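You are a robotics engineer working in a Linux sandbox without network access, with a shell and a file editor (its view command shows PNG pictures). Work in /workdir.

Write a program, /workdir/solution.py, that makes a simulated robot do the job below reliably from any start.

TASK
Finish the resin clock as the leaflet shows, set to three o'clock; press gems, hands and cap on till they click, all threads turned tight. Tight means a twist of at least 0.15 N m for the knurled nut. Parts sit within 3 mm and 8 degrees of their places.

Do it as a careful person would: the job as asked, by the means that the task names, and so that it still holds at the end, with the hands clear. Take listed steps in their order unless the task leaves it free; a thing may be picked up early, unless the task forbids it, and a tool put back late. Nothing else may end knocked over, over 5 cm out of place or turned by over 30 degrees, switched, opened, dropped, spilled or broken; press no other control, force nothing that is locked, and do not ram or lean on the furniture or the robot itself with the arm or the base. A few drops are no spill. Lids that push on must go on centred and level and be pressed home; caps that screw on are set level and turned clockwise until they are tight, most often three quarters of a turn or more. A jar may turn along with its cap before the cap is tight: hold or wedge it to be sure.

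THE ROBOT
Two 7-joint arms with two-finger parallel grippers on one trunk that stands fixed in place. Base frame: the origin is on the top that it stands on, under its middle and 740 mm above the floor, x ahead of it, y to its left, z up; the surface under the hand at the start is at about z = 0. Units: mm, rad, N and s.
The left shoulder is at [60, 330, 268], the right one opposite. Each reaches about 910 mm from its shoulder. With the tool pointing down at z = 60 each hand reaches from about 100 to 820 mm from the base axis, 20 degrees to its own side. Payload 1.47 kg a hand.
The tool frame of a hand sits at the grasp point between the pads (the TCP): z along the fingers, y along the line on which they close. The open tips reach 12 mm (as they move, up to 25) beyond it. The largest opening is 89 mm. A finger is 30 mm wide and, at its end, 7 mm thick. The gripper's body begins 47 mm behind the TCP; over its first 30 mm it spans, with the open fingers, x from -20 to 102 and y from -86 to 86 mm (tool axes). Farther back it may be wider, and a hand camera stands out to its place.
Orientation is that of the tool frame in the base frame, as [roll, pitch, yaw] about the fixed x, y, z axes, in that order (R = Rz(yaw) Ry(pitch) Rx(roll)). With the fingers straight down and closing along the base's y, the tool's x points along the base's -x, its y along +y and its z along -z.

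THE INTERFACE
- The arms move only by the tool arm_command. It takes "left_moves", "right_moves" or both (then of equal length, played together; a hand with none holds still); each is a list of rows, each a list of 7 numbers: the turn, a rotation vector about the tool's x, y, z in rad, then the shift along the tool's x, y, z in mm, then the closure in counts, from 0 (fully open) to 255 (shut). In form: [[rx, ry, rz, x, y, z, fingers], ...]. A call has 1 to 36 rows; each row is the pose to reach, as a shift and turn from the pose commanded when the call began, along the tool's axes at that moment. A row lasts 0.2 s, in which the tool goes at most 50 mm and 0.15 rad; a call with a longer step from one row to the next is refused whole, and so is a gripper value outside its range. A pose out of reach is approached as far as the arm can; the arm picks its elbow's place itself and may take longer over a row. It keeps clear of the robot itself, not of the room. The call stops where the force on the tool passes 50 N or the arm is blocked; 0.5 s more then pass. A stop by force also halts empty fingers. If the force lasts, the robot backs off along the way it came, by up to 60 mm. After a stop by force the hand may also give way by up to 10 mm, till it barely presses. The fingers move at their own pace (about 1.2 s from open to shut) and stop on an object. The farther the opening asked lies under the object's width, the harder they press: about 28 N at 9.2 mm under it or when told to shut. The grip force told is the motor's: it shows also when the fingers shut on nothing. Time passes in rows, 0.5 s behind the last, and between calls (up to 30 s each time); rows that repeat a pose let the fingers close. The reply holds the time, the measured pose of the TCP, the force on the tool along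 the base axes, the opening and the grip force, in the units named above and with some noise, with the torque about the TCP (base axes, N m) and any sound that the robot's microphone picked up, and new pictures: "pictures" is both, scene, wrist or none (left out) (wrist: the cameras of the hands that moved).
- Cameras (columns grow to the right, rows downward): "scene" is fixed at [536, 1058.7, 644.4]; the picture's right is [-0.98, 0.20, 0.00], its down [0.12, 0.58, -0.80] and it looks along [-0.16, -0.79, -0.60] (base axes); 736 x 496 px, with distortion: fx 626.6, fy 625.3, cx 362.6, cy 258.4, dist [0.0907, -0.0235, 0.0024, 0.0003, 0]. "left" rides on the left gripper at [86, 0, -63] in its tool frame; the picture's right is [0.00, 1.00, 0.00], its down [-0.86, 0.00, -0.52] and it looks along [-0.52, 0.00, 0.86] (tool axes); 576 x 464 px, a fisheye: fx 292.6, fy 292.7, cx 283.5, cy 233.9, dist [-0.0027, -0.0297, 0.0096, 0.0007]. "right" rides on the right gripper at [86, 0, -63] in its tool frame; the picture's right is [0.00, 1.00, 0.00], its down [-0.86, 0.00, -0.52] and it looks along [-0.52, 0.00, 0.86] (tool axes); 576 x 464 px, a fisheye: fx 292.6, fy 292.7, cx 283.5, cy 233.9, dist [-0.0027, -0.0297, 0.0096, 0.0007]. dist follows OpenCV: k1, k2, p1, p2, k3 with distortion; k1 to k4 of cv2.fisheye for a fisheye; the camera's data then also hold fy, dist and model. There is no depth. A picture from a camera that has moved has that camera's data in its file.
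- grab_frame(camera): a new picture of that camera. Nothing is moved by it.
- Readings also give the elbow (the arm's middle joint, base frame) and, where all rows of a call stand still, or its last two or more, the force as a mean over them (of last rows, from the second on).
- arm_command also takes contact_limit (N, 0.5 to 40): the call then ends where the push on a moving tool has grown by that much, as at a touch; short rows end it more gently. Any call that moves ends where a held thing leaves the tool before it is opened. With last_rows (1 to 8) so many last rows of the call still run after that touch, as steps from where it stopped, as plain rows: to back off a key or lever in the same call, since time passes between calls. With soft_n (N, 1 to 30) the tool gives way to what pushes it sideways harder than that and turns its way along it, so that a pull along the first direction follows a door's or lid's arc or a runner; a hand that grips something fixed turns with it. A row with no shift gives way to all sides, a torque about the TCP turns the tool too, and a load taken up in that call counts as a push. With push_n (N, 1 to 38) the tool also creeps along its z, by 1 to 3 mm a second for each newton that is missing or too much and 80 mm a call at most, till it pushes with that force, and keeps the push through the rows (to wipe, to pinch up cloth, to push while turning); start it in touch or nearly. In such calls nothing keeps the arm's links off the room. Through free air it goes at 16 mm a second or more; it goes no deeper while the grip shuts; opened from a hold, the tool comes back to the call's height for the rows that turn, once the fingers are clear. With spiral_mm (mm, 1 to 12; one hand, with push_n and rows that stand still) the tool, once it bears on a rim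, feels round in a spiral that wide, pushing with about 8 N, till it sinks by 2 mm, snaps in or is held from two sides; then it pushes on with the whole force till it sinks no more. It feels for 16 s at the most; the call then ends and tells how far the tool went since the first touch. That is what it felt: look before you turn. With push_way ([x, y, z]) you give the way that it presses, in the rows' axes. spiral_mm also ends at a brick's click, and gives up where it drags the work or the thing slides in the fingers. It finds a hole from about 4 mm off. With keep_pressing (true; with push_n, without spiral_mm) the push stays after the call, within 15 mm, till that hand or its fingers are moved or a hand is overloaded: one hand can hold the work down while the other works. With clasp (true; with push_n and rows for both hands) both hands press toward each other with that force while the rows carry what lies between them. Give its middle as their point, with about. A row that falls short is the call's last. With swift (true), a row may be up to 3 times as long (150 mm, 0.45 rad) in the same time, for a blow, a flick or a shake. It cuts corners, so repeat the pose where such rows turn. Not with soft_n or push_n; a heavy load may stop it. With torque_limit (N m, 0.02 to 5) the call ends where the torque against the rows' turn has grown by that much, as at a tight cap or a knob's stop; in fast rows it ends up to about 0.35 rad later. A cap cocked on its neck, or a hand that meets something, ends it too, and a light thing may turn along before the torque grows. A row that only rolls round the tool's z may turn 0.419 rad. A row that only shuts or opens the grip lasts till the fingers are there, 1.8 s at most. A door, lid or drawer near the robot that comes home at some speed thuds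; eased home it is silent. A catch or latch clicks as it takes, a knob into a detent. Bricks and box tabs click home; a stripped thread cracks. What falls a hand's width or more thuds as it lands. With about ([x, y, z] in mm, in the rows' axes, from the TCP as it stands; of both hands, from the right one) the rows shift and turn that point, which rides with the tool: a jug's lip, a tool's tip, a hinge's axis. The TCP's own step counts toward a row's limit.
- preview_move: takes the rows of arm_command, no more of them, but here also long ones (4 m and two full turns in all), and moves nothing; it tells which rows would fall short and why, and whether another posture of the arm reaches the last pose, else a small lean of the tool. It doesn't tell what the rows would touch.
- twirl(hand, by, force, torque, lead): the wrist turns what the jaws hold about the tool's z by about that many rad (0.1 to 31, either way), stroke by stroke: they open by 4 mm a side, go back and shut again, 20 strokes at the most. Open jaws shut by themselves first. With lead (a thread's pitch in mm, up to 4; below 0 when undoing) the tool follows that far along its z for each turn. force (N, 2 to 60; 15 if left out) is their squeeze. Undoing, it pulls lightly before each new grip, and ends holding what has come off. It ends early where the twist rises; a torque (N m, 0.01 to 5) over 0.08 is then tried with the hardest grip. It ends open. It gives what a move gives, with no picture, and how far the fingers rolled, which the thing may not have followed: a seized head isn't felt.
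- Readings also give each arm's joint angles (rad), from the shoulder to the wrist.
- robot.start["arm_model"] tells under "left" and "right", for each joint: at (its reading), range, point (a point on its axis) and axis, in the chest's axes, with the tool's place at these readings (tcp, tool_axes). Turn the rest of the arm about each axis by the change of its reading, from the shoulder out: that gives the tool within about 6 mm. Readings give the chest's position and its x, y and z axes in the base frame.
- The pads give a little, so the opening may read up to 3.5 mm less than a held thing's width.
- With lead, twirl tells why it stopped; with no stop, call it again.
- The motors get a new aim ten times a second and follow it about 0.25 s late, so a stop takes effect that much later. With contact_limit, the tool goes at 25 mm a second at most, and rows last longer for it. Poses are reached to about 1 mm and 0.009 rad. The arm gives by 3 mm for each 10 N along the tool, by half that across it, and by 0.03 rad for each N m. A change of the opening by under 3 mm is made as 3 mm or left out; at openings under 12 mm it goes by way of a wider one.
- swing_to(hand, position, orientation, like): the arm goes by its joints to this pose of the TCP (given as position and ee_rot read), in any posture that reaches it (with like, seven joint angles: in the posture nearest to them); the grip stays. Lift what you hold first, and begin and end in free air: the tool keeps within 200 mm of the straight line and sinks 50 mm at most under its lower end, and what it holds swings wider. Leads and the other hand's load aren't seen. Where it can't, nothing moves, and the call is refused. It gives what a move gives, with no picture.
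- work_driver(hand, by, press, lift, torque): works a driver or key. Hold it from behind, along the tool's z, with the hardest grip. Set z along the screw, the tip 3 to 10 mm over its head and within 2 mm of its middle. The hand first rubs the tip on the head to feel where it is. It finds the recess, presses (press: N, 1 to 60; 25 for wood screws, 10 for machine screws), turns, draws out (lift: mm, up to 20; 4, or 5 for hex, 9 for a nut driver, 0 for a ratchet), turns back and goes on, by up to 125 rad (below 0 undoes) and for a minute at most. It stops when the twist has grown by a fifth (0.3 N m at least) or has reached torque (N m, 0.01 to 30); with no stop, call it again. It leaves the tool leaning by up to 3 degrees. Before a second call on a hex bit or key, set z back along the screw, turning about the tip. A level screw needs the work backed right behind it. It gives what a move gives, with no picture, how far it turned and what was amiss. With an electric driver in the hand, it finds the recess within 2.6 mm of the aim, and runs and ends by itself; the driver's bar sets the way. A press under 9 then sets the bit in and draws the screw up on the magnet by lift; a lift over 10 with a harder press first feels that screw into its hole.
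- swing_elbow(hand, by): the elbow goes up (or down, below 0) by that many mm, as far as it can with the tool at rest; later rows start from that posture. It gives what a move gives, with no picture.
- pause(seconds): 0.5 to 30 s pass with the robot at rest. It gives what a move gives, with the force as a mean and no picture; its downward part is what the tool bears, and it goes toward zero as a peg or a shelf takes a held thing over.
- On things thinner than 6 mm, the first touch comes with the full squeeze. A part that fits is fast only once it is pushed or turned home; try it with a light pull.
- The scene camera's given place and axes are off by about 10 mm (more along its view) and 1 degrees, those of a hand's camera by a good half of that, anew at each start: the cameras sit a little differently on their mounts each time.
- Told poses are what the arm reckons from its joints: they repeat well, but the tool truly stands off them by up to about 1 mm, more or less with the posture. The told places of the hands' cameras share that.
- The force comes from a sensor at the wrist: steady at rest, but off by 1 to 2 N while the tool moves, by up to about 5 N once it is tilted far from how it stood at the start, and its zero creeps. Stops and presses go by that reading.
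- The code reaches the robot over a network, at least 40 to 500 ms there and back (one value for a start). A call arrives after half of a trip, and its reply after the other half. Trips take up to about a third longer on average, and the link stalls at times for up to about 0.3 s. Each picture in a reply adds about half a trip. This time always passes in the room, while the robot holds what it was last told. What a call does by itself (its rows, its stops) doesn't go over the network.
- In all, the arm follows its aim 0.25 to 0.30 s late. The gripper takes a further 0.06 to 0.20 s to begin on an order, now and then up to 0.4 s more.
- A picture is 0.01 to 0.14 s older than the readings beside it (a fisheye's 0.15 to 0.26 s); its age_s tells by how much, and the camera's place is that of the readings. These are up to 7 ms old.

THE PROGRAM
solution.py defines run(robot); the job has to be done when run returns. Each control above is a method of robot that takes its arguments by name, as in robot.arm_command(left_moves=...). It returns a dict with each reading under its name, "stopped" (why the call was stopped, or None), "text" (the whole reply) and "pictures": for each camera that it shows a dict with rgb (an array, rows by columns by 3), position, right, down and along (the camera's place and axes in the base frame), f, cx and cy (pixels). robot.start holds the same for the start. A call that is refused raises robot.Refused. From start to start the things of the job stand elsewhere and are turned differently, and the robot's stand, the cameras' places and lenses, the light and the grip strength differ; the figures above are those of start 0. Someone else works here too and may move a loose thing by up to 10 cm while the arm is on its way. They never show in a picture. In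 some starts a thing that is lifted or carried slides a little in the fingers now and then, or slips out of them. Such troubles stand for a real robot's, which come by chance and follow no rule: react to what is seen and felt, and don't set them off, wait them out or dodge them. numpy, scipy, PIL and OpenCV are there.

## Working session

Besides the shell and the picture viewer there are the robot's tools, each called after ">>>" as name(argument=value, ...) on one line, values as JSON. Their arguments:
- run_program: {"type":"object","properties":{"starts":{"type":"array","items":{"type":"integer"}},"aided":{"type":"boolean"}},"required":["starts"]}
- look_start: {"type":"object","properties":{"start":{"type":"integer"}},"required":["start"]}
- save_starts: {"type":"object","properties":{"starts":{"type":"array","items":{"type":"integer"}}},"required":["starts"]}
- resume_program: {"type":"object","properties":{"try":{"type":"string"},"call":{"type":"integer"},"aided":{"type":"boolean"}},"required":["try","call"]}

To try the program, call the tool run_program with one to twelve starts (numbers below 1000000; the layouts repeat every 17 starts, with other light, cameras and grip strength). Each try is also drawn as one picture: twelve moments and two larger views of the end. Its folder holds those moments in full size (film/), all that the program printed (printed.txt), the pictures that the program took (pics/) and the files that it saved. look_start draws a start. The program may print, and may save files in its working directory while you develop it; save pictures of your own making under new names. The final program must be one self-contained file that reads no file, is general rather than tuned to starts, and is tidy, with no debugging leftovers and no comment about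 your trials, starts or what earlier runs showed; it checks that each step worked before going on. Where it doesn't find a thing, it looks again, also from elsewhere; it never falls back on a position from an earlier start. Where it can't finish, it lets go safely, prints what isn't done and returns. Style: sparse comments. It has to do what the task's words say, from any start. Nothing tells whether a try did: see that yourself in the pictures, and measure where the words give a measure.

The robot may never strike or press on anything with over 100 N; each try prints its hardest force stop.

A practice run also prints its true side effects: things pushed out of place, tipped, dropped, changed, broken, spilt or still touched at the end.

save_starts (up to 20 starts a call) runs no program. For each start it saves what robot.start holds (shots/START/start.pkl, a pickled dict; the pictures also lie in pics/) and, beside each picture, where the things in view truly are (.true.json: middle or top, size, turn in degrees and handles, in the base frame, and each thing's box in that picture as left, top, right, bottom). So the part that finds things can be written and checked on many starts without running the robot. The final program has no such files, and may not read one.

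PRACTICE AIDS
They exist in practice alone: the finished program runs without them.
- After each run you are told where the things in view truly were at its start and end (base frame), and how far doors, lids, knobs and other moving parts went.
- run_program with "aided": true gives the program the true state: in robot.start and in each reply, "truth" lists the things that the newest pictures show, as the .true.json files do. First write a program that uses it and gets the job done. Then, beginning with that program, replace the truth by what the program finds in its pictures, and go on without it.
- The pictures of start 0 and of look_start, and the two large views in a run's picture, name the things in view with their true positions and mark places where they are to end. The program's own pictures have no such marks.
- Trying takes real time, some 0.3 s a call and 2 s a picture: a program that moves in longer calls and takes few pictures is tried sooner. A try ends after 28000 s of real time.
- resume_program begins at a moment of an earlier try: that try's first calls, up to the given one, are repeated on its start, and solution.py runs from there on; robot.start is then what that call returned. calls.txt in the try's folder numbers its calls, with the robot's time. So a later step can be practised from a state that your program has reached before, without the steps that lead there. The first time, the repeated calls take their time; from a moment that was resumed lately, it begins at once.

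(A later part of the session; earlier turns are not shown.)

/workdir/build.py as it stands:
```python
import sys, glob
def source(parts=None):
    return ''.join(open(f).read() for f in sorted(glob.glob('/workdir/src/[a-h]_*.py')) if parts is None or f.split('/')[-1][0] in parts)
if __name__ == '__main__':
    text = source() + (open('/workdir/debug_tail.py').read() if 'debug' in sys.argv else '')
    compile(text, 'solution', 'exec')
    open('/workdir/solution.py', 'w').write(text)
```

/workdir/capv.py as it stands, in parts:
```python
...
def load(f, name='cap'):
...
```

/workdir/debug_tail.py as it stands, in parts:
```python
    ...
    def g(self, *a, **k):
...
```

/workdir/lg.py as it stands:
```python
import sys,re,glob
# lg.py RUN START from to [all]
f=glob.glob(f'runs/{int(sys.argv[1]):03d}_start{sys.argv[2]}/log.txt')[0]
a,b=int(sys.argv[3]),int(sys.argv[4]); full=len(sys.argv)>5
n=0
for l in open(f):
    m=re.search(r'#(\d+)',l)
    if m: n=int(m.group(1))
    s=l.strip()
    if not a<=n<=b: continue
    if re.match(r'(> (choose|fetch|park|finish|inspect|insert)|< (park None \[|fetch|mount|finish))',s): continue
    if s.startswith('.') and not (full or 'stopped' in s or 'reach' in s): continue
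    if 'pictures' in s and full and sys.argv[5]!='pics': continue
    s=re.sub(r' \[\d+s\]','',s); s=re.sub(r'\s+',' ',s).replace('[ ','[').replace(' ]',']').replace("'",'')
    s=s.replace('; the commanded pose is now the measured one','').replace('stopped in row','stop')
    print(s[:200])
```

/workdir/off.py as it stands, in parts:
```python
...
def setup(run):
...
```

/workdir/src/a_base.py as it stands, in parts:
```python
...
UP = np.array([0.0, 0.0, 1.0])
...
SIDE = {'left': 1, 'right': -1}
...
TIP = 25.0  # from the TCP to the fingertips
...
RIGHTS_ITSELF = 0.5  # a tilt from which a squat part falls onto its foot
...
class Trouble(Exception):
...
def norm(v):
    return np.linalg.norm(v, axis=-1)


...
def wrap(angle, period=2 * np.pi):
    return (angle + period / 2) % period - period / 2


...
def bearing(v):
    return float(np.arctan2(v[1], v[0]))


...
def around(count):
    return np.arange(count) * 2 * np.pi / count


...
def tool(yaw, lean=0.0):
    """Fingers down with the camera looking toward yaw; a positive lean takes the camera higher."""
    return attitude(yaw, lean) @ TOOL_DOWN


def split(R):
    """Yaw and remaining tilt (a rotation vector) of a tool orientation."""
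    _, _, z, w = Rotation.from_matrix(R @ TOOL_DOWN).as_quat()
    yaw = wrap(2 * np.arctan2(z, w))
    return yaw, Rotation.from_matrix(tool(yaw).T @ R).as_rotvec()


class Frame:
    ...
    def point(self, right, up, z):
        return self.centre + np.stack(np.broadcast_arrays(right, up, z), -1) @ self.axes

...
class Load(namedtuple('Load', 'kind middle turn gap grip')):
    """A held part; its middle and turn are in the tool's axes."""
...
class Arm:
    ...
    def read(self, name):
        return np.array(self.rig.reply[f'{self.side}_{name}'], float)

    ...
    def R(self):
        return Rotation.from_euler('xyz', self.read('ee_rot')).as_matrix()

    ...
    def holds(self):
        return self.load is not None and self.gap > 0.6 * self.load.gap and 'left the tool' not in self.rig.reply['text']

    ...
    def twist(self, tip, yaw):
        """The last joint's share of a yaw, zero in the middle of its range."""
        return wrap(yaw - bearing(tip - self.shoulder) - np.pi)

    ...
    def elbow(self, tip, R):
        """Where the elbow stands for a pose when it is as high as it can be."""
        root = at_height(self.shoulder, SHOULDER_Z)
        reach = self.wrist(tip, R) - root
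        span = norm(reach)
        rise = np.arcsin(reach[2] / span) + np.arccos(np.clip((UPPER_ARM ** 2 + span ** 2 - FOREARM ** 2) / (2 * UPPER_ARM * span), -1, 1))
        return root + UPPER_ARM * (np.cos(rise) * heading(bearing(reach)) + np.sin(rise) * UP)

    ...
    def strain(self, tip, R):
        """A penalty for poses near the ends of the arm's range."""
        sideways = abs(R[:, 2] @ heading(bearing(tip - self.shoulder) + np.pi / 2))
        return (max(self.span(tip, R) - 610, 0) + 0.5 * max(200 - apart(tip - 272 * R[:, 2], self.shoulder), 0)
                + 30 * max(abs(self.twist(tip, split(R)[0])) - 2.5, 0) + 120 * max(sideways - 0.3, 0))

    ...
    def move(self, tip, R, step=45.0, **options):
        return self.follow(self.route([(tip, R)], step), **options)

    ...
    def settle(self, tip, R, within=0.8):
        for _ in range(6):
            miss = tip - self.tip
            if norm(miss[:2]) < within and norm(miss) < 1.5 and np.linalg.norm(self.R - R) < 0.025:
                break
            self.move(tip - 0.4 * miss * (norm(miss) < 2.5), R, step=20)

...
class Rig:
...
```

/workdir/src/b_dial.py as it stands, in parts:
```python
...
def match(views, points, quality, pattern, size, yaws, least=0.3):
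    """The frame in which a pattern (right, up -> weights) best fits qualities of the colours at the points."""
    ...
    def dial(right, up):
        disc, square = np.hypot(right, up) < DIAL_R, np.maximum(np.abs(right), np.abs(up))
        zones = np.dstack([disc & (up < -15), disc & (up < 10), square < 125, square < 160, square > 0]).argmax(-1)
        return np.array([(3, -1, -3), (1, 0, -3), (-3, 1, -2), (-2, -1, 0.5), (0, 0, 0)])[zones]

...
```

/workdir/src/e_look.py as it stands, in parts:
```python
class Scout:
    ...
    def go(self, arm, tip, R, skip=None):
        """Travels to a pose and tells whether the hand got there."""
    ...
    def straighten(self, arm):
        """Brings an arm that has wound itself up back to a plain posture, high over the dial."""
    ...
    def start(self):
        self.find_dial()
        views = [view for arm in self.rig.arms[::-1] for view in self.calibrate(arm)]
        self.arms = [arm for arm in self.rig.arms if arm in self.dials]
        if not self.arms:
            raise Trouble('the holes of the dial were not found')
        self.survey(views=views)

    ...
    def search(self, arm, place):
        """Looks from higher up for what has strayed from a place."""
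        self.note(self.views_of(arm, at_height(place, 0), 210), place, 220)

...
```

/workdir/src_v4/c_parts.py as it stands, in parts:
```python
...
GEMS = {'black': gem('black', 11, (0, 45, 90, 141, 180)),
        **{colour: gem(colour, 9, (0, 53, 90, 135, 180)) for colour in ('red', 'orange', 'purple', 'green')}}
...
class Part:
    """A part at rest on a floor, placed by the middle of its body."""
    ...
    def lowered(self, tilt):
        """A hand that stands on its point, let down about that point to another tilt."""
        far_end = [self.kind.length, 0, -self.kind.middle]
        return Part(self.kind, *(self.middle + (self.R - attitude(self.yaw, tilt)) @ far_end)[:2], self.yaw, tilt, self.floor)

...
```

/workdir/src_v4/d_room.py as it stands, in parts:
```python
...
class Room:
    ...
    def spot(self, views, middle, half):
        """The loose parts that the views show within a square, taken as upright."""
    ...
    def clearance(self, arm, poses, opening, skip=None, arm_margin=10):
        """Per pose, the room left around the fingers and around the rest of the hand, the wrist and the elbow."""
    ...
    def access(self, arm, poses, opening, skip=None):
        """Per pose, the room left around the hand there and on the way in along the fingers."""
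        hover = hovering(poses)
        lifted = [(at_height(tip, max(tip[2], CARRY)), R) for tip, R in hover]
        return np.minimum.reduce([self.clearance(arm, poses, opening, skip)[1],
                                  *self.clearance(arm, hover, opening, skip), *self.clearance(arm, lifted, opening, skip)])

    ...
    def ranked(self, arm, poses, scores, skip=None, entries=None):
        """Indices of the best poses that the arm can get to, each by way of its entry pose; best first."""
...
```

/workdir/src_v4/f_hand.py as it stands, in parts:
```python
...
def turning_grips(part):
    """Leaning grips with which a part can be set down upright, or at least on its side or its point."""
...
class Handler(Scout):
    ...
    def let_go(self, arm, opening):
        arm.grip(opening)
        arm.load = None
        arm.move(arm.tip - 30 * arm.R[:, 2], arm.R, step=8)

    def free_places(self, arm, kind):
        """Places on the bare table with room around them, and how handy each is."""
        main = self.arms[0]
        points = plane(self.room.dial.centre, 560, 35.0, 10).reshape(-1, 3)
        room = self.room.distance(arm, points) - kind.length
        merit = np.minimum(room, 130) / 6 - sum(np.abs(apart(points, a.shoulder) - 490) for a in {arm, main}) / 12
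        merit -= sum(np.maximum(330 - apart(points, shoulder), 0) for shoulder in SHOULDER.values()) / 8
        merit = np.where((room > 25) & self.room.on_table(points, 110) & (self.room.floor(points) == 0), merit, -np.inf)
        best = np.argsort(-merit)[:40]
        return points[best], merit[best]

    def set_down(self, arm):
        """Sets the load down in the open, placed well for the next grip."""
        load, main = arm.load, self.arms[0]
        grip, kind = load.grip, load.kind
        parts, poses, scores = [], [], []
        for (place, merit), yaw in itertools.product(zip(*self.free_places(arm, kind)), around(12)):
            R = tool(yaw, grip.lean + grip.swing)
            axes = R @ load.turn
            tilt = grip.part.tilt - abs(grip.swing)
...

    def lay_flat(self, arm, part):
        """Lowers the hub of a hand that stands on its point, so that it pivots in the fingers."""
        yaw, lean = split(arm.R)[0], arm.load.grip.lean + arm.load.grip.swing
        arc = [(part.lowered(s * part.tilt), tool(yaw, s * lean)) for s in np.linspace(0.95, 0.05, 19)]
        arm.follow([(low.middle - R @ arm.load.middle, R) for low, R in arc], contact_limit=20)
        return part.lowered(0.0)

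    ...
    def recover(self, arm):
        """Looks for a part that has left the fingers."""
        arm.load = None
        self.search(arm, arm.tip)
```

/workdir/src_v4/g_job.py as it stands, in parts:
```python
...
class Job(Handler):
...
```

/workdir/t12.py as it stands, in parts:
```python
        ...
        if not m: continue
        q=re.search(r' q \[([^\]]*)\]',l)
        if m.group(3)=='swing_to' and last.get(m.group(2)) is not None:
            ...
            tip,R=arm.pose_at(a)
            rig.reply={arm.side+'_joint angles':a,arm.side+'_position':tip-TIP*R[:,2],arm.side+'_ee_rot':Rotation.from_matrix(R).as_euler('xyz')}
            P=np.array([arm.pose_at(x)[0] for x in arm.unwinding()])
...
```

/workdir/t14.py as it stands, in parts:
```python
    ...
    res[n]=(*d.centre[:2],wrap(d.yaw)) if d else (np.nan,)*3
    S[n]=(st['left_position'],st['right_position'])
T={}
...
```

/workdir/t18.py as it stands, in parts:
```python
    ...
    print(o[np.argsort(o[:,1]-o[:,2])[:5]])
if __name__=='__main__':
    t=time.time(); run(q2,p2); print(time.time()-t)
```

>>> resume_program(try="045_start44", call=270, aided=true)

```text
start 44: the program ran to its end; ended at 476 s after 2 calls; force stops 0; side effects: none; picture: runs/055_start44/film.png
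truly, at the start (base frame, mm): pink rosette middle [505.0, -558.0, 4.0], turned -90.0 degrees; red gem middle [315.0, 84.0, 11.0], turned 81.0 degrees; red gem middle [396.0, 62.0, 11.0], turned -19.0 degrees; black gem middle [234.0, 109.0, 11.0], turned -172.0 degrees; orange gem middle [70.0, 106.0, 11.0], turned 92.0 degrees; orange gem middle [354.0, -22.0, 11.0], turned 122.0 degrees; black gem middle [195.0, -66.0, 17.0], turned -29.0 degrees; green gem middle [184.0, -250.0, 11.0], turned 88.0 degrees; green gem middle [262.0, -129.0, 11.0], turned 34.0 degrees; black gem middle [94.0, -170.0, 11.0], turned 134.0 degrees; purple gem middle [310.0, -35.0, 11.0], turned -4.0 degrees; purple gem middle [281.0, 22.0, 11.0], turned -149.0 degrees; black gem middle [267.0, -365.0, 11.0], turned 25.0 degrees; knurled nut middle [608.0, -469.0, 5.0], turned 145.0 degrees; hour hand middle [720.0, -484.0, 5.0], turned 65.0 degrees; minute hand middle [611.0, -312.0, 5.0], turned 74.0 degrees
truly, at the end (base frame, mm): pink rosette middle [505.0, -558.0, 4.0], turned -90.0 degrees; red gem middle [285.0, 118.0, 9.0], turned -123.0 degrees; red gem middle [396.0, 62.0, 11.0], turned -19.0 degrees; black gem middle [372.0, 251.0, 11.0], turned 170.0 degrees; orange gem middle [70.0, 106.0, 11.0], turned 92.0 degrees; orange gem middle [354.0, -22.0, 11.0], turned 122.0 degrees; black gem middle [309.0, -286.0, 35.0], turned 42.0 degrees; green gem middle [184.0, -250.0, 11.0], turned 88.0 degrees; green gem middle [262.0, -129.0, 11.0], turned 34.0 degrees; black gem middle [443.0, -286.0, 35.0], turned 75.0 degrees; purple gem middle [310.0, -35.0, 11.0], turned -4.0 degrees; purple gem middle [281.0, 22.0, 11.0], turned -149.0 degrees; black gem middle [443.0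, -152.0, 35.0], turned 70.0 degrees; knurled nut middle [608.0, -469.0, 5.0], turned 145.0 degrees; hour hand middle [720.0, -484.0, 5.0], turned 65.0 degrees; minute hand middle [611.0, -312.0, 5.0], turned 74.0 degrees
0 [140.8 142.7  76.4  21.4  12.5  75.3 126.2 146.5] [274, 365, 471, 539, 531, 448, 331, 239]
0.3 [139.4 117.3 110.7 112.8 109.1 109.2 140.7 146.5] [237, 274, 328, 365, 364, 326, 272, 239]
-0.3 [148.1  84.8  25.3 -43.6 -43.9 -34.4 103.7 146.5] [314, 459, 614, 710, 699, 576, 394, 239]
0.6 [139.9 113.   93.6  88.4  85.1  98.8 140.  146.5] [201, 191, 196, 205, 212, 214, 217, 239]
[ 0.4 -0.3 -0.   2.3 -0.   1.2 -0. ] [ 417.2 -205.1  239.5] 88.8
events swing+ calls 2 338s
```

```bash
cd /workdir; python3 build.py debug
```

```text
(no output)
```

>>> run_program(starts=[49,400,556,511,355,508,516,504,495,66], aided=true)

```text
start 49: the program ran to its end; ended at 1839 s after 901 calls; force stops 0; side effects: none; picture: runs/056_start49/film.png
truly, at the start (base frame, mm): pink rosette middle [141.0, -152.0, 4.0], turned -44.0 degrees; red gem middle [516.0, 78.0, 11.0], turned 143.0 degrees; red gem middle [676.0, 274.0, 11.0], turned 92.0 degrees; black gem middle [359.0, 335.0, 11.0], turned 16.0 degrees; orange gem middle [542.0, 187.0, 11.0], turned -165.0 degrees; orange gem middle [196.0, 250.0, 11.0], turned 54.0 degrees; black gem middle [595.0, 196.0, 11.0], turned -51.0 degrees; green gem middle [292.0, 361.0, 11.0], turned -42.0 degrees; green gem middle [758.0, 330.0, 11.0], turned 175.0 degrees; black gem middle [720.0, 224.0, 11.0], turned 1.0 degrees; purple gem middle [613.0, 428.0, 11.0], turned -1.0 degrees; purple gem middle [643.0, 318.0, 11.0], turned 6.0 degrees; black gem middle [242.0, 404.0, 11.0],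 turned 136.0 degrees; knurled nut middle [239.0, -89.0, 5.0], turned 97.0 degrees; hour hand middle [173.0, -69.0, 5.0], turned -101.0 degrees; minute hand middle [92.0, 100.0, 5.0], turned 5.0 degrees
truly, at the end (base frame, mm): pink rosette middle [346.0, 120.0, 36.0], turned -2.0 degrees; red gem middle [320.0, 29.0, 35.0], turned -21.0 degrees; red gem middle [369.0, 28.0, 35.0], turned -163.0 degrees; black gem middle [412.0, 51.0, 35.0], turned 105.0 degrees; orange gem middle [254.0, 98.0, 35.0], turned -60.0 degrees; orange gem middle [256.0, 147.0, 35.0], turned 37.0 degrees; black gem middle [278.0, 55.0, 35.0], turned 53.0 degrees; green gem middle [373.0, 211.0, 35.0], turned 163.0 degrees; green gem middle [324.0, 213.0, 35.0], turned 159.0 degrees; black gem middle [281.0, 189.0, 35.0], turned 120.0 degrees; purple gem middle [438.0, 93.0, 35.0], turned 58.0 degrees; purple gem middle [439.0, 143.0, 35.0], turned 20.0 degrees; black gem middle [415.0, 186.0, 35.0], turned -15.0 degrees; knurled nut middle [347.0, 120.0, 44.0], turned -97.0 degrees; hour hand middle [329.0, 104.0, 56.0], turned -136.0 degrees; minute hand middle [372.0, 95.0, 65.0], turned -135.0 degrees
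events swing+ search take- search recover mount search recover set_down set_down swing+ align calls 757 1615s

start 400: the program ran to its end; ended at 1643 s after 779 calls; force stops 0; side effects: none; picture: runs/056_start400/film.png
truly, at the start (base frame, mm): pink rosette middle [541.0, -586.0, 4.0], turned -74.0 degrees; red gem middle [67.0, 76.0, 11.0], turned 45.0 degrees; red gem middle [297.0, 28.0, 11.0], turned 40.0 degrees; black gem middle [351.0, 5.0, 11.0], turned -42.0 degrees; orange gem middle [189.0, -271.0, 11.0], turned 35.0 degrees; orange gem middle [203.0, 101.0, 11.0], turned -45.0 degrees; black gem middle [168.0, -194.0, 11.0], turned 121.0 degrees; green gem middle [405.0, -43.0, 11.0], turned 170.0 degrees; green gem middle [264.0, 133.0, 11.0], turned -64.0 degrees; black gem middle [112.0, -135.0, 11.0], turned -139.0 degrees; purple gem middle [164.0, -301.0, 11.0], turned -179.0 degrees; purple gem middle [269.0, -121.0, 11.0], turned -79.0 degrees; black gem middle [335.0, -37.0, 11.0], turned 145.0 degrees; knurled nut middle [577.0, -443.0, 5.0], turned 134.0 degrees; hour hand middle [302.0, -539.0, 5.0], turned 76.0 degrees; minute hand middle [566.0, -317.0, 5.0], turned 109.0 degrees
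truly, at the end (base frame, mm): pink rosette middle [376.0, -219.0, 36.0], turned 90.0 degrees; red gem middle [468.0, -244.0, 35.0], turned 45.0 degrees; red gem middle [468.0, -195.0, 35.0], turned -139.0 degrees; black gem middle [309.0, -286.0, 35.0], turned 152.0 degrees; orange gem middle [351.0, -311.0, 35.0], turned -41.0 degrees; orange gem middle [400.0, -311.0, 35.0], turned 135.0 degrees; black gem middle [443.0, -286.0, 35.0], turned -150.0 degrees; green gem middle [284.0, -244.0, 35.0], turned -70.0 degrees; green gem middle [284.0, -194.0, 35.0], turned 146.0 degrees; black gem middle [309.0, -152.0, 35.0], turned -169.0 degrees; purple gem middle [401.0, -127.0, 35.0], turned -133.0 degrees; purple gem middle [351.0, -127.0, 35.0], turned -4.0 degrees; black gem middle [443.0, -152.0, 35.0], turned -110.0 degrees; knurled nut middle [376.0, -219.0, 44.0], turned -57.0 degrees; hour hand middle [393.0, -236.0, 56.0], turned -45.0 degrees; minute hand middle [401.0, -193.0, 65.0], turned -44.0 degrees
events  calls 660 1467s

start 556: the program ran to its end; ended at 542 s after 293 calls; force stops 0; side effects: none; picture: runs/056_start556/film.png
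truly, at the start (base frame, mm): pink rosette middle [477.0, -366.0, 4.0], turned 74.0 degrees; red gem middle [136.0, -163.0, 11.0], turned -23.0 degrees; red gem middle [284.0, 53.0, 11.0], turned -152.0 degrees; black gem middle [234.0, -403.0, 11.0], turned 77.0 degrees; orange gem middle [186.0, 80.0, 11.0], turned -149.0 degrees; black gem middle [268.0, 156.0, 11.0], turned 146.0 degrees; green gem middle [373.0, -458.0, 11.0], turned 15.0 degrees; green gem middle [366.0, 3.0, 11.0], turned 134.0 degrees; black gem middle [177.0, -320.0, 11.0], turned 7.0 degrees; purple gem middle [243.0, 83.0, 11.0], turned 133.0 degrees; purple gem middle [251.0, 15.0, 11.0], turned -2.0 degrees; black gem middle [315.0, -18.0, 11.0], turned -26.0 degrees; knurled nut middle [530.0, -298.0, 5.0], turned 158.0 degrees; hour hand middle [651.0, -342.0, 5.0], turned -19.0 degrees; minute hand middle [324.0, -553.0, 5.0], turned -121.0 degrees; spindle cap middle [549.0, -410.0, 7.0], turned -123.0 degrees
truly, at the end (base frame, mm): pink rosette middle [477.0, -366.0, 4.0], turned 74.0 degrees; red gem middle [136.0, -163.0, 11.0], turned -23.0 degrees; red gem middle [284.0, 53.0, 11.0], turned -152.0 degrees; black gem middle [443.0, -152.0, 35.0], turned -87.0 degrees; orange gem middle [186.0, 80.0, 11.0], turned -149.0 degrees; orange gem middle [27.0, -90.0, 11.0], turned 42.0 degrees; black gem middle [250.0, 8.0, 11.0], turned 79.0 degrees; green gem middle [373.0, -458.0, 11.0], turned 15.0 degrees; green gem middle [366.0, 3.0, 11.0], turned 134.0 degrees; black gem middle [309.0, -286.0, 35.0], turned 53.0 degrees; purple gem middle [243.0, 83.0, 11.0], turned 133.0 degrees; purple gem middle [259.0, 47.0, 11.0], turned -27.0 degrees; black gem middle [443.0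, -286.0, 35.0], turned 154.0 degrees; knurled nut middle [530.0, -298.0, 5.0], turned 158.0 degrees; hour hand middle [651.0, -342.0, 5.0], turned -19.0 degrees; minute hand middle [324.0, -553.0, 5.0], turned -121.0 degrees
Stopped: no place to set the black gem down. Not done: black gem at 9, red gem at 1, red gem at 2, orange gem at 4, orange gem at 5, purple gem at 10, purple gem at 11, green gem at 7, green gem at 8, rosette, nut, hour hand at 3, minute hand at 12, cap.
events take- search calls 249 529s

start 511: the program ran to its end; ended at 1875 s after 939 calls; force stops 0; side effects: none; picture: runs/056_start511/film.png
truly, at the start (base frame, mm): pink rosette middle [426.0, -507.0, 4.0], turned 118.0 degrees; red gem middle [457.0, -25.0, 11.0], turned 90.0 degrees; red gem middle [475.0, 24.0, 11.0], turned -170.0 degrees; black gem middle [283.0, 222.0, 11.0], turned 31.0 degrees; orange gem middle [99.0, -201.0, 11.0], turned -2.0 degrees; orange gem middle [66.0, -164.0, 11.0], turned 119.0 degrees; black gem middle [244.0, 109.0, 17.0], turned -90.0 degrees; green gem middle [471.0, 145.0, 11.0], turned -116.0 degrees; green gem middle [304.0, -80.0, 11.0], turned 95.0 degrees; black gem middle [106.0, 24.0, 11.0], turned -121.0 degrees; purple gem middle [424.0, 108.0, 11.0], turned 174.0 degrees; purple gem middle [480.0, 75.0, 11.0], turned 58.0 degrees; black gem middle [103.0, -105.0, 11.0], turned -104.0 degrees; knurled nut middle [226.0, -503.0, 5.0], turned -136.0 degrees; hour hand middle [393.0, -442.0, 5.0], turned 3.0 degrees; minute hand middle [198.0, -650.0, 5.0], turned -112.0 degrees
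truly, at the end (base frame, mm): pink rosette middle [311.0, -220.0, 36.0], turned -91.0 degrees; red gem middle [357.0, -303.0, 35.0], turned -91.0 degrees; red gem middle [392.0, -268.0, 35.0], turned 24.0 degrees; black gem middle [215.0, -218.0, 35.0], turned 119.0 degrees; orange gem middle [262.0, -301.0, 35.0], turned -58.0 degrees; orange gem middle [227.0, -266.0, 35.0], turned -78.0 degrees; black gem middle [312.0, -125.0, 35.0], turned 133.0 degrees; green gem middle [229.0, -171.0, 35.0], turned 108.0 degrees; green gem middle [264.0, -137.0, 35.0], turned -131.0 degrees; black gem middle [405.0, -221.0, 35.0], turned -126.0 degrees; purple gem middle [393.0, -173.0, 35.0], turned 23.0 degrees; purple gem middle [359.0, -138.0, 35.0], turned -93.0 degrees; black gem middle [309.0, -315.0, 35.0], turned -2.0 degrees; knurled nut middle [310.0, -220.0, 45.0], turned -5.0 degrees; hour hand middle [310.0, -244.0, 56.0], turned -90.0 degrees; minute hand middle [346.0, -220.0, 65.0], turned -91.0 degrees
events search recover mount insert- search recover mount set_down set_down calls 789 1561s

start 355: the program ran to its end; ended at 1480 s after 822 calls; force stops 0; side effects: none; picture: runs/056_start355/film.png
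truly, at the start (base frame, mm): pink rosette middle [141.0, -152.0, 4.0], turned -44.0 degrees; red gem middle [516.0, 78.0, 11.0], turned 143.0 degrees; red gem middle [676.0, 274.0, 11.0], turned 92.0 degrees; black gem middle [359.0, 335.0, 11.0], turned 16.0 degrees; orange gem middle [542.0, 187.0, 11.0], turned -165.0 degrees; orange gem middle [196.0, 250.0, 11.0], turned 54.0 degrees; black gem middle [595.0, 196.0, 11.0], turned -51.0 degrees; green gem middle [292.0, 361.0, 11.0], turned -42.0 degrees; green gem middle [758.0, 330.0, 11.0], turned 175.0 degrees; black gem middle [720.0, 224.0, 11.0], turned 1.0 degrees; purple gem middle [613.0, 428.0, 11.0], turned -1.0 degrees; purple gem middle [643.0, 318.0, 11.0], turned 6.0 degrees; black gem middle [242.0, 404.0, 11.0], turned 136.0 degrees; knurled nut middle [239.0, -89.0, 5.0], turned 97.0 degrees; hour hand middle [173.0, -69.0, 5.0], turned -101.0 degrees; minute hand middle [92.0, 100.0, 5.0], turned 5.0 degrees
truly, at the end (base frame, mm): pink rosette middle [347.0, 119.0, 36.0], turned 1.0 degrees; red gem middle [322.0, 28.0, 35.0], turned -21.0 degrees; red gem middle [372.0, 28.0, 35.0], turned -164.0 degrees; black gem middle [414.0, 53.0, 35.0], turned 107.0 degrees; orange gem middle [255.0, 144.0, 35.0], turned -75.0 degrees; orange gem middle [255.0, 95.0, 35.0], turned 38.0 degrees; black gem middle [280.0, 53.0, 35.0], turned 54.0 degrees; green gem middle [322.0, 212.0, 35.0], turned 79.0 degrees; green gem middle [372.0, 212.0, 35.0], turned 161.0 degrees; black gem middle [280.0, 187.0, 35.0], turned 121.0 degrees; purple gem middle [439.0, 95.0, 35.0], turned 59.0 degrees; purple gem middle [439.0, 144.0, 35.0], turned 21.0 degrees; black gem middle [414.0, 187.0, 35.0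], turned -14.0 degrees; knurled nut middle [347.0, 120.0, 44.0], turned -105.0 degrees; hour hand middle [330.0, 103.0, 56.0], turned -135.0 degrees; minute hand middle [372.0, 93.0, 65.0], turned -137.0 degrees
events search take- calls 694 1311s

start 508: the program ran to its end; ended at 1609 s after 825 calls; force stops 0; side effects: none; picture: runs/056_start508/film.png
truly, at the start (base frame, mm): pink rosette middle [140.0, -152.0, 4.0], turned -44.0 degrees; red gem middle [516.0, 78.0, 11.0], turned 143.0 degrees; red gem middle [676.0, 274.0, 11.0], turned 92.0 degrees; black gem middle [360.0, 335.0, 11.0], turned 16.0 degrees; orange gem middle [542.0, 187.0, 11.0], turned -165.0 degrees; orange gem middle [196.0, 250.0, 11.0], turned 54.0 degrees; black gem middle [595.0, 195.0, 11.0], turned -51.0 degrees; green gem middle [292.0, 361.0, 11.0], turned -42.0 degrees; green gem middle [758.0, 330.0, 11.0], turned 175.0 degrees; black gem middle [720.0, 223.0, 11.0], turned 1.0 degrees; purple gem middle [613.0, 428.0, 11.0], turned -1.0 degrees; purple gem middle [643.0, 318.0, 11.0], turned 6.0 degrees; black gem middle [242.0, 403.0, 11.0], turned 136.0 degrees; knurled nut middle [239.0, -89.0, 5.0], turned 97.0 degrees; hour hand middle [173.0, -69.0, 5.0], turned -101.0 degrees; minute hand middle [92.0, 100.0, 5.0], turned 5.0 degrees
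truly, at the end (base frame, mm): pink rosette middle [347.0, 121.0, 36.0], turned -1.0 degrees; red gem middle [369.0, 28.0, 35.0], turned 7.0 degrees; red gem middle [320.0, 29.0, 35.0], turned 180.0 degrees; black gem middle [412.0, 51.0, 35.0], turned 105.0 degrees; orange gem middle [255.0, 147.0, 35.0], turned -77.0 degrees; orange gem middle [254.0, 98.0, 35.0], turned 36.0 degrees; black gem middle [278.0, 55.0, 35.0], turned 53.0 degrees; green gem middle [374.0, 211.0, 35.0], turned 77.0 degrees; green gem middle [324.0, 213.0, 35.0], turned 158.0 degrees; black gem middle [281.0, 189.0, 35.0], turned 119.0 degrees; purple gem middle [438.0, 93.0, 35.0], turned 59.0 degrees; purple gem middle [439.0, 142.0, 35.0], turned 19.0 degrees; black gem middle [415.0, 186.0, 35.0], turned -15.0 degrees; knurled nut middle [347.0, 120.0, 44.0], turned -119.0 degrees; hour hand middle [330.0, 103.0, 56.0], turned -135.0 degrees; minute hand middle [372.0, 95.0, 65.0], turned -135.0 degrees
events search take- calls 699 1422s

start 516: the program ran to its end; ended at 2016 s after 1014 calls; force stops 0; side effects: none; picture: runs/056_start516/film.png
truly, at the start (base frame, mm): pink rosette middle [454.0, -386.0, 4.0], turned -63.0 degrees; red gem middle [165.0, 38.0, 11.0], turned 106.0 degrees; red gem middle [461.0, 153.0, 11.0], turned 39.0 degrees; black gem middle [204.0, 1.0, 11.0], turned 100.0 degrees; orange gem middle [204.0, 134.0, 11.0], turned -24.0 degrees; orange gem middle [199.0, -64.0, 11.0], turned -126.0 degrees; black gem middle [391.0, 253.0, 11.0], turned -78.0 degrees; green gem middle [162.0, -128.0, 11.0], turned -64.0 degrees; green gem middle [506.0, 102.0, 11.0], turned 122.0 degrees; black gem middle [442.0, 15.0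, 11.0], turned 168.0 degrees; purple gem middle [458.0, 81.0, 9.0], turned -86.0 degrees; purple gem middle [574.0, 184.0, 11.0], turned -75.0 degrees; black gem middle [155.0, -19.0, 11.0], turned -166.0 degrees; knurled nut middle [163.0, -230.0, 5.0], turned -78.0 degrees; hour hand middle [348.0, -435.0, 5.0], turned 166.0 degrees; minute hand middle [260.0, -393.0, 5.0], turned 134.0 degrees
truly, at the end (base frame, mm): pink rosette middle [361.0, -171.0, 36.0], turned 89.0 degrees; red gem middle [407.0, -253.0, 35.0], turned -180.0 degrees; red gem middle [442.0, -219.0, 35.0], turned -126.0 degrees; black gem middle [265.0, -169.0, 35.0], turned -51.0 degrees; orange gem middle [277.0, -217.0, 35.0], turned -175.0 degrees; orange gem middle [312.0, -252.0, 35.0], turned 69.0 degrees; black gem middle [362.0, -75.0, 35.0], turned 147.0 degrees; green gem middle [279.0, -122.0, 35.0], turned 161.0 degrees; green gem middle [314.0, -87.0, 35.0], turned 95.0 degrees; black gem middle [455.0, -172.0, 35.0], turned 1.0 degrees; purple gem middle [443.0, -124.0, 35.0], turned 94.0 degrees; purple gem middle [409.0, -89.0, 35.0], turned -67.0 degrees; black gem middle [359.0, -265.0, 35.0], turned -93.0 degrees; knurled nut middle [360.0, -170.0, 44.0], turned 88.0 degrees; hour hand middle [361.0, -194.0, 56.0], turned -89.0 degrees; minute hand middle [396.0, -171.0, 65.0], turned -91.0 degrees
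events swing- swing+ search take- set_down swing- swing+ set_down swing- swing+ set_down set_down swing+ set_down set_down set_down calls 859 1656s

start 504: the program ran to its end; ended at 1912 s after 1009 calls; force stops 0; side effects: none; picture: runs/056_start504/film.png
truly, at the start (base frame, mm): pink rosette middle [547.0, -402.0, 4.0], turned -93.0 degrees; red gem middle [481.0, 9.0, 11.0], turned -79.0 degrees; red gem middle [338.0, -66.0, 11.0], turned 31.0 degrees; black gem middle [462.0, 134.0, 11.0], turned -33.0 degrees; orange gem middle [85.0, -93.0, 11.0], turned -160.0 degrees; orange gem middle [189.0, 133.0, 11.0], turned -13.0 degrees; black gem middle [181.0, 78.0, 11.0], turned 68.0 degrees; green gem middle [352.0, 194.0, 11.0], turned -174.0 degrees; green gem middle [69.0, -46.0, 11.0], turned -179.0 degrees; black gem middle [443.0, -35.0, 11.0], turned -4.0 degrees; purple gem middle [69.0, -139.0, 11.0], turned 126.0 degrees; purple gem middle [405.0, 112.0, 11.0], turned 44.0 degrees; black gem middle [470.0, 207.0, 11.0], turned 95.0 degrees; knurled nut middle [361.0, -549.0, 5.0], turned -69.0 degrees; hour hand middle [300.0, -564.0, 5.0], turned -38.0 degrees; minute hand middle [142.0, -164.0, 5.0], turned 42.0 degrees
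truly, at the end (base frame, mm): pink rosette middle [310.0, -220.0, 36.0], turned 89.0 degrees; red gem middle [392.0, -269.0, 35.0], turned 113.0 degrees; red gem middle [357.0, -303.0, 35.0], turned 120.0 degrees; black gem middle [312.0, -125.0, 35.0], turned -169.0 degrees; orange gem middle [227.0, -266.0, 35.0], turned -55.0 degrees; orange gem middle [262.0, -301.0, 35.0], turned -60.0 degrees; black gem middle [309.0, -315.0, 35.0], turned -114.0 degrees; green gem middle [264.0, -137.0, 35.0], turned 49.0 degrees; green gem middle [229.0, -171.0, 35.0], turned -76.0 degrees; black gem middle [405.0, -221.0, 35.0], turned -171.0 degrees; purple gem middle [393.0, -174.0, 35.0], turned -71.0 degrees; purple gem middle [359.0, -138.0, 35.0], turned -108.0 degrees; black gem middle [215.0, -218.0, 35.0], turned 4.0 degrees; knurled nut middle [310.0, -220.0, 44.0], turned 124.0 degrees; hour hand middle [311.0, -244.0, 56.0], turned -88.0 degrees; minute hand middle [346.0, -219.0, 65.0], turned -88.0 degrees
events swing+ swing- swing+ set_down set_down search take- set_down set_down swing+ set_down press- calls 855 1646s

start 495: the program ran to its end; ended at 1615 s after 938 calls; force stops 0; side effects: none; picture: runs/056_start495/film.png
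truly, at the start (base frame, mm): pink rosette middle [118.0, -183.0, 4.0], turned 52.0 degrees; red gem middle [465.0, -105.0, 11.0], turned 35.0 degrees; red gem middle [482.0, -29.0, 11.0], turned 106.0 degrees; black gem middle [504.0, 54.0, 11.0], turned 112.0 degrees; orange gem middle [199.0, -264.0, 11.0], turned -66.0 degrees; orange gem middle [366.0, -126.0, 11.0], turned 134.0 degrees; black gem middle [464.0, -39.0, 11.0], turned -133.0 degrees; green gem middle [534.0, -49.0, 11.0], turned 174.0 degrees; green gem middle [231.0, -33.0, 11.0], turned -83.0 degrees; black gem middle [402.0, 167.0, 11.0], turned -146.0 degrees; purple gem middle [197.0, -176.0, 11.0], turned 4.0 degrees; purple gem middle [145.0, -90.0, 11.0], turned -35.0 degrees; black gem middle [179.0, 6.0, 11.0], turned -26.0 degrees; knurled nut middle [173.0, -338.0, 5.0], turned -24.0 degrees; hour hand middle [359.0, -481.0, 5.0], turned -87.0 degrees; minute hand middle [446.0, -572.0, 5.0], turned -93.0 degrees
truly, at the end (base frame, mm): pink rosette middle [360.0, -270.0, 36.0], turned 133.0 degrees; red gem middle [441.0, -320.0, 35.0], turned 154.0 degrees; red gem middle [405.0, -354.0, 35.0], turned -151.0 degrees; black gem middle [455.0, -273.0, 35.0], turned -55.0 degrees; orange gem middle [277.0, -315.0, 35.0], turned -97.0 degrees; orange gem middle [310.0, -351.0, 35.0], turned -137.0 degrees; black gem middle [363.0, -175.0, 35.0], turned -61.0 degrees; green gem middle [279.0, -221.0, 35.0], turned 68.0 degrees; green gem middle [315.0, -187.0, 35.0], turned 126.0 degrees; black gem middle [265.0, -268.0, 35.0], turned -78.0 degrees; purple gem middle [410.0, -189.0, 35.0], turned -27.0 degrees; purple gem middle [444.0, -225.0, 35.0], turned 128.0 degrees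; black gem middle [358.0, -365.0, 35.0], turned 32.0 degrees; knurled nut middle [360.0, -270.0, 44.0], turned -144.0 degrees; hour hand middle [360.0, -294.0, 56.0], turned -90.0 degrees; minute hand middle [396.0, -270.0, 65.0], turned -90.0 degrees
events swing+ take- search recover set_down swing- swing+ set_down set_down set_down calls 787 1442s

start 66: the program ran to its end; ended at 1558 s after 827 calls; force stops 0; side effects: none; picture: runs/056_start66/film.png
truly, at the start (base frame, mm): pink rosette middle [140.0, -152.0, 4.0], turned -44.0 degrees; red gem middle [516.0, 78.0, 11.0], turned 143.0 degrees; red gem middle [676.0, 274.0, 11.0], turned 92.0 degrees; black gem middle [360.0, 335.0, 11.0], turned 16.0 degrees; orange gem middle [542.0, 187.0, 11.0], turned -165.0 degrees; orange gem middle [196.0, 250.0, 11.0], turned 54.0 degrees; black gem middle [595.0, 195.0, 11.0], turned -51.0 degrees; green gem middle [292.0, 361.0, 11.0], turned -42.0 degrees; green gem middle [758.0, 330.0, 11.0], turned 175.0 degrees; black gem middle [720.0, 223.0, 11.0], turned 1.0 degrees; purple gem middle [613.0, 428.0, 11.0], turned -1.0 degrees; purple gem middle [643.0, 318.0, 11.0], turned 6.0 degrees; black gem middle [242.0, 403.0, 11.0], turned 136.0 degrees; knurled nut middle [239.0, -89.0, 5.0], turned 97.0 degrees; hour hand middle [173.0, -69.0, 5.0], turned -101.0 degrees; minute hand middle [92.0, 100.0, 5.0], turned 5.0 degrees
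truly, at the end (base frame, mm): pink rosette middle [346.0, 120.0, 36.0], turned -1.0 degrees; red gem middle [321.0, 29.0, 35.0], turned -22.0 degrees; red gem middle [370.0, 28.0, 35.0], turned -164.0 degrees; black gem middle [413.0, 52.0, 35.0], turned 105.0 degrees; orange gem middle [255.0, 97.0, 35.0], turned -61.0 degrees; orange gem middle [256.0, 146.0, 35.0], turned 37.0 degrees; black gem middle [278.0, 54.0, 35.0], turned 53.0 degrees; green gem middle [324.0, 212.0, 35.0], turned 63.0 degrees; green gem middle [373.0, 211.0, 35.0], turned 160.0 degrees; black gem middle [281.0, 189.0, 35.0], turned 120.0 degrees; purple gem middle [438.0, 94.0, 35.0], turned 60.0 degrees; purple gem middle [439.0, 143.0, 35.0], turned 19.0 degrees; black gem middle [415.0, 186.0, 35.0], turned -14.0 degrees; knurled nut middle [347.0, 120.0, 44.0], turned -116.0 degrees; hour hand middle [330.0, 103.0, 56.0], turned -135.0 degrees; minute hand middle [372.0, 95.0, 65.0], turned -135.0 degrees
events search take- calls 698 1343s
```

```bash
cd /workdir; python3 lg.py 56 556 225 260 all | cut -c1-180 | tail -32; grep -c "no path\|no reach" runs/056_start556/log.txt; python3 lg.py 56 556 0 100 | grep -A22 "< survey" | cut -c1-90 | head -26
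```

```text
. #225 486 l [310.1 199.8 65.2] F [-0.3 0.6 0.7] g 88.9
> examine #226 l <black gem [321.1 212.4 12.5] yaw 0 tilt 0 fl 0 m 0.80 s 215 mg 441>
. #227 490 l [299.9 190.5 239.9] F [-0.2 0.8 -0.1] g 88.9
. #228 493 l [300.8 191.1 240.1] F [-0.2 0.7 0.6] g 88.9
. #229 496 l [298.8 191.2 197.] F [-0.2 0.2 0.6] g 88.9 e201
. #230 498 l swing_elbow {by: 200} [298.9 191.2 196.7] F [-0.2 0.4 0.3] g 88.9
. #231 499 l [309.6 201. 65.4] F [-0.3 0.4 0.4] g 88.9
< examine <black gem [323.7 212.8 8.5] yaw 0 tilt 180 fl 0 m 0.88 s 271 mg 43>
truth [(black gem, [320.0, 209.0, 17.0], 127.0, 153)]
< choose <grip black gem yaw 23 lean -0.52 swing 1.57 depth -0.8 tip [322.5 212.3 8.7] open 34>
> take #232 l <grip black gem yaw 23 lean -0.52 swing 1.57 depth -0.8 tip [322.5 212.3 8.7] open 34>
. #233 505 l [290.9 191.1 109.8] F [0. 0.5 0.4] g 33.2
. #234 508 l [280.3 190.6 110.2] F [-0.2 0.7 0.] g 33.2 e65
. #235 511 l [269.8 189.8 109.5] F [-0.1 0.1 0.5] g 33.2 q [1.3 -0.8 -0.3 3. -0.8 1.1 -1.1]
. #236 512 l [296.5 202.1 56.9] F [-0.4 0.1 0.5] g 33.2 q [1.2 -0.6 -0.5 3. -1.2 0.8 -1.]
. #238 515 l {contact_limit: 8} [314.7 209.7 22.3] F [-0.1 0. 0.8] g 33.2 q [1.2 -0.3 -0.6 3. -1.4 0.6 -0.9]
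. #239 516 l [314.6 208.8 22.1] F [-0.5 0.1 0.4] g 33.7 q [1.2 -0.3 -0.6 3. -1.4 0.6 -0.8]
. #240 519 l {contact_limit: 5} [321.5 212.3 9.4] F [-0.2 0.3 0.5] g 33.2 q [1.1 -0.2 -0.6 3. -1.5 0.5 -0.8]
. #241 520 l [321.5 212.3 9.4] F [0.1 0.3 0.8] g 21.6 q [1.1 -0.2 -0.6 3. -1.5 0.5 -0.8]
. #242 521 l [320.1 212.6 33.2] F [-0.1 -0.1 0.4] g 21.6 q [1.1 -0.4 -0.6 3. -1.4 0.6 -0.9]
< take True
> set_down #242 l
. #243 525 l [248.7 0.8 240.9] F [0. 0.4 0.6] g 21.6 e67
! no path [-184.2 -42.6 34.1]
. #244 530 l {contact_limit: 4} [248.4 1. 153.7] F [0.3 0.5 0.1] g 21.6
. #245 535 l {contact_limit: 4} [248.5 0. 67.3] F [0.1 0.6 0.3] g 21.6
. #246 538 l {contact_limit: 4} [248.6 0.2 29.6] F [0.2 0.6 0.2] g 21.6 TOUCH
. #247 539 l [248.3 1.2 29.4] F [0.1 0.7 0.2] g 31.7
. #248 540 l [248.6 0.9 59.6] F [0. 0.2 0.] g 31.7
. #249 542 l [249.4 0.9 199.9] F [0. 0.6 -0.1] g 31.7 e62
2
< survey None
<rosette [478. -365.8 4.] yaw 345 tilt 0 fl 0 m 0.87 s 1455 mg inf>
<hour hand [629.7 -334.2 4.5] yaw 341 tilt 0 fl 0 m 0.84 s 654 mg 727>
<minute hand [294.5 -534.5 4.5] yaw 328 tilt 0 fl 0 m 0.75 s 598 mg 431>
<nut [530.8 -297.7 4.5] yaw 0 tilt 0 fl 0 m 0.78 s 481 mg 360>
<red gem [284.7 53.9 12.5] yaw 0 tilt 0 fl 0 m 0.90 s 403 mg inf>
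<orange gem [185.7 81.1 12.5] yaw 0 tilt 0 fl 0 m 0.92 s 392 mg inf>
<purple gem [242.8 84.3 12.5] yaw 0 tilt 0 fl 0 m 0.86 s 366 mg inf>
<orange gem [27.1 -88.9 12.5] yaw 0 tilt 0 fl 0 m 0.87 s 353 mg inf>
<green gem [374.3 -458.5 12.5] yaw 0 tilt 0 fl 0 m 0.89 s 343 mg inf>
<purple gem [251. 16.1 12.5] yaw 0 tilt 0 fl 0 m 0.85 s 358 mg inf>
<black gem [234.3 -403.3 12.5] yaw 0 tilt 0 fl 0 m 0.93 s 321 mg 986>
<hour hand [-163.7 54. 4.5] yaw 269 tilt 0 fl 0 m 0.59 s 501 mg 71>
<black gem [268.5 156.5 12.5] yaw 0 tilt 0 fl 0 m 0.89 s 329 mg 801>
<green gem [366. 2.9 12.5] yaw 0 tilt 0 fl 0 m 0.86 s 314 mg inf>
<black gem [314.8 -17.5 12.5] yaw 0 tilt 0 fl 0 m 0.91 s 295 mg 938>
<red gem [136. -162.4 12.5] yaw 0 tilt 0 fl 0 m 0.83 s 316 mg inf>
<black gem [178.4 -319.7 12.5] yaw 0 tilt 0 fl 0 m 0.80 s 284 mg 628>
<cap [550.4 -409.6 6.] yaw 0 tilt 0 fl 0 m 0.70 s 179 mg 520>
<minute hand [119.2 -331. 4.5] yaw 141 tilt 0 fl 0 m 0.42 s 211 mg 196>
<hour hand [58.4 10.1 4.5] yaw 138 tilt 0 fl 0 m 0.43 s 182 mg 366>
> examine #81 r <black gem [234.3 -403.3 12.5] yaw 0 tilt 0 fl 0 m 0.93 s 321 mg 986>
< examine <black gem [234.2 -404.6 12.5] yaw 0 tilt 0 fl 0 m 0.91 s 385 mg 85>
```

```bash
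cd /workdir; grep " r \[\| r  \[\| r   \[" runs/056_start556/log.txt | grep "^ *\. #" | tail -2 | cut -c1-150; cat > t21.py <<'EOF'
from off import *
import pickle
room,views=setup('runs/056_start556')
st=pickle.load(open('shots/556/start.pkl','rb'))
class Rb: start=st
rig=Rig(Rb); rig.reply=dict(st); room.arms=rig.arms
def put(arm,tip,R):
    rig.reply.update({arm.side+'_position':tip-TIP*R[:,2],arm.side+'_ee_rot':Rotation.from_matrix(R).as_euler('xyz'),arm.side+'_elbow':arm.elbow(tip,R),
      arm.side+'_joint angles':[-SIDE[arm.side]*bearing(tip-arm.shoulder),0,0,1.5,0,1.4,SIDE[arm.side]*arm.twist(tip,split(R)[0])]})
L,Rr=rig.arms
last=[l for l in open('runs/056_start556/log.txt') if re.match(r'\s*\. #\d+ \d+ r',l)][-2]
tip=np.array(re.search(r'\[([^\]]*)\]',last)[1].split(),float); put(Rr,tip,tool(bearing(tip-Rr.shoulder)+np.pi)); put(L,np.array([248.7,.8,241]),tool(np.pi-1))
room.parts=[p for p in room.spot(views(1,80)[3:],room.dial.point(0,-60,0),560) if p.kind.name!='black gem']
job=Job(rig); job.room=room; job.arms=[Rr,L]
part=Part(GEMS['black'],323.7,212.8,0,np.pi,0)
grip=min(turning_grips(part),key=lambda g:abs(g.lean+.52)+abs(wrap(split(g.R)[0]-.4))+norm(g.tip-[322.5,212.3,8.7])/10)
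L.load=Load(part.kind,grip.R.T@(part.middle-grip.tip)*[1,0,1],grip.R.T@part.R,21.6,grip); L.opening=0
if __name__=='__main__':
    P,m=job.free_places(L,part.kind); print(np.c_[P[:,:2],m][::3].tolist())
    print(room.holder.centre, room.leaflet.centre)
EOF
python3 t21.py | cut -c1-900
```

```text
  . #221 478 r   [ 405.8 -344.9  271.2] F [-0.2  0.  -0.6] g 88.9
  . #222 480 r   [ 436.2 -466.8  289.9] F [-0.4  0.1 -0.3] g 88.9
[[-184.17353572429664, -78.50029427162457, -2.0541668733066203], [305.82646427570336, -8.500294271624568, -6.865545058457928], [305.82646427570336, 131.49970572837543, -9.364217835685386], [340.82646427570336, 131.49970572837543, -10.458580151665817], [-149.17353572429664, -43.50029427162457, -11.36847943059107], [-114.17353572429664, 26.49970572837543, -13.73641437265633], [270.82646427570336, 131.49970572837543, -17.54450865401192], [-79.17353572429664, -148.50029427162457, -18.32093012999875], [-79.17353572429664, 61.49970572837543, -18.743912609185227], [235.82646427570336, 131.49970572837543, -22.700469448710695], [-79.17353572429664, -183.50029427162457, -23.274705830847214], [480.82646427570336, -498.50029427162457, -24.18572529867425], [585.8264642757033, -288.50029427162457, -24.589795982694778], [-44.17353572429664, 96.49970572837543, -25.54100402825209]]
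[177.6 -49.1   0. ] [502.9 -77.    0. ]
```

```bash
cd /workdir; python3 - <<'EOF'
s=open('src/f_hand.py').read()
a=s.index("    def set_down("); b=s.index("    def lay_flat(")
s=s[:a]+'''    def placings(self, arm, swing, handy):
        """How the load could lie after a change of lean, the poses for that and their scores; if handy, for the next grip too."""
        load, main = arm.load, self.arms[0]
        grip, kind, tilt = load.grip, load.kind, load.grip.part.tilt - abs(swing)
        parts, poses, scores = [], [], []
        for (place, merit), yaw in itertools.product(zip(*self.free_places(arm, kind)), around(12)):
            R = tool(yaw, grip.lean + swing)
            axes = R @ load.turn
            parts.append(Part(kind, *place[:2], bearing(axes[:, 2] if np.sin(tilt) > 0.01 else axes[:, 0] * np.cos(tilt)), tilt, 0))
            poses.append((parts[-1].middle + grip.fall * bool(swing) * UP - R @ load.middle, R))
            scores.append(merit - self.rig.chance.random())
        room = np.minimum(self.room.clearance(arm, poses, kind.width + 14)[0], self.room.access(arm, poses, kind.width + 14))
        if handy and (tilt > RIGHTS_ITSELF + 0.01 or kind.bladed):
            flat = kind.bladed and tilt < np.pi / 2
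            nexts = [(part.lowered(0.0).middle + 25 * UP, tool(part.yaw + np.pi)) if flat else
                     (part.middle + 25 * UP, tool(part.yaw, 1.05)) for part in parts]
            room = np.minimum(room, self.room.access(main, nexts, kind.width + 12) - 15)
            scores = np.array(scores) - [main.strain(tip, R) + 4 * abs(main.twist(tip, split(R)[0])) for tip, R in nexts]
        return parts, poses, np.where(room > 0, scores + np.minimum(room, 20), -np.inf)

    def set_down(self, arm):
        """Sets the load down in the open, where there's room turned as planned and handy for the next grip."""
        kind, planned = arm.load.kind, arm.load.grip.swing
        for swing, handy in ((planned, True), (planned, False), (0.0, False)):
            self.straighten(arm)
            parts, poses, scores = self.placings(arm, swing, handy)
            entries = [(tip + 20 * UP, R) for tip, R in poses]
            for i in self.room.ranked(arm, poses, scores, None, entries):
                tip, R = poses[i]
                if self.go(arm, *entries[i]) and arm.holds():
                    arm.settle(tip + 6 * UP, R)
                    arm.move(tip - 4 * UP, R, step=0.7, contact_limit=2.5)
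                    self.room.parts.append(self.lay_flat(arm, parts[i]) if kind.bladed and swing else parts[i])
                    self.room.parts[-1].match = 1.0
                    return self.let_go(arm, kind.width + 14)
                if not arm.holds():
                    return self.recover(arm)
                self.straighten(arm)
        raise Trouble(f'no place to set the {kind.name} down')

'''+s[b:]
s=s.replace("best = np.argsort(-merit)[:40]","best = np.argsort(-merit)[:60]")
open('src/f_hand.py','w').write(s)
EOF
cat > t22.py <<'EOF'
from t21 import *
import time
for swing,handy in ((grip.swing,True),(grip.swing,False),(0,False)):
    t=time.time(); parts,poses,scores=job.placings(L,swing,handy)
    s=scores-[L.strain(*p) for p in poses]; o=np.argsort(-s)[:5]
    print(swing,handy,(s>-60).sum(),[(parts[i].middle[:2].round().tolist(),round(np.degrees(split(poses[i][1])[0])),round(s[i],1)) for i in o],time.time()-t)
EOF
python3 t22.py | sed 's/np.float64//g'
```

```text
1.5707963267948966 True 2 [([-184.0, -44.0], 90, (-50.8)), ([-184.0, -79.0], 90, (-51.0)), ([306.0, -9.0], 150, (-86.1)), ([586.0, -254.0], 120, (-88.7)), ([-149.0, -114.0], -180, (-101.3))] 0.7674531936645508
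1.5707963267948966 False 76 [([306.0, -9.0], 150, (-8.3)), ([-184.0, -79.0], 90, (-11.8)), ([-184.0, -44.0], 90, (-16.8)), ([-114.0, -9.0], -120, (-17.0)), ([-149.0, -44.0], -150, (-18.0))] 0.3961758613586426
0 False 206 [([-184.0, -79.0], 30, (17.9)), ([-184.0, -79.0], 60, (17.8)), ([-184.0, -79.0], 90, (17.0)), ([-149.0, -114.0], 30, (16.9)), ([-149.0, -114.0], 60, (16.0))] 0.40195369720458984
```

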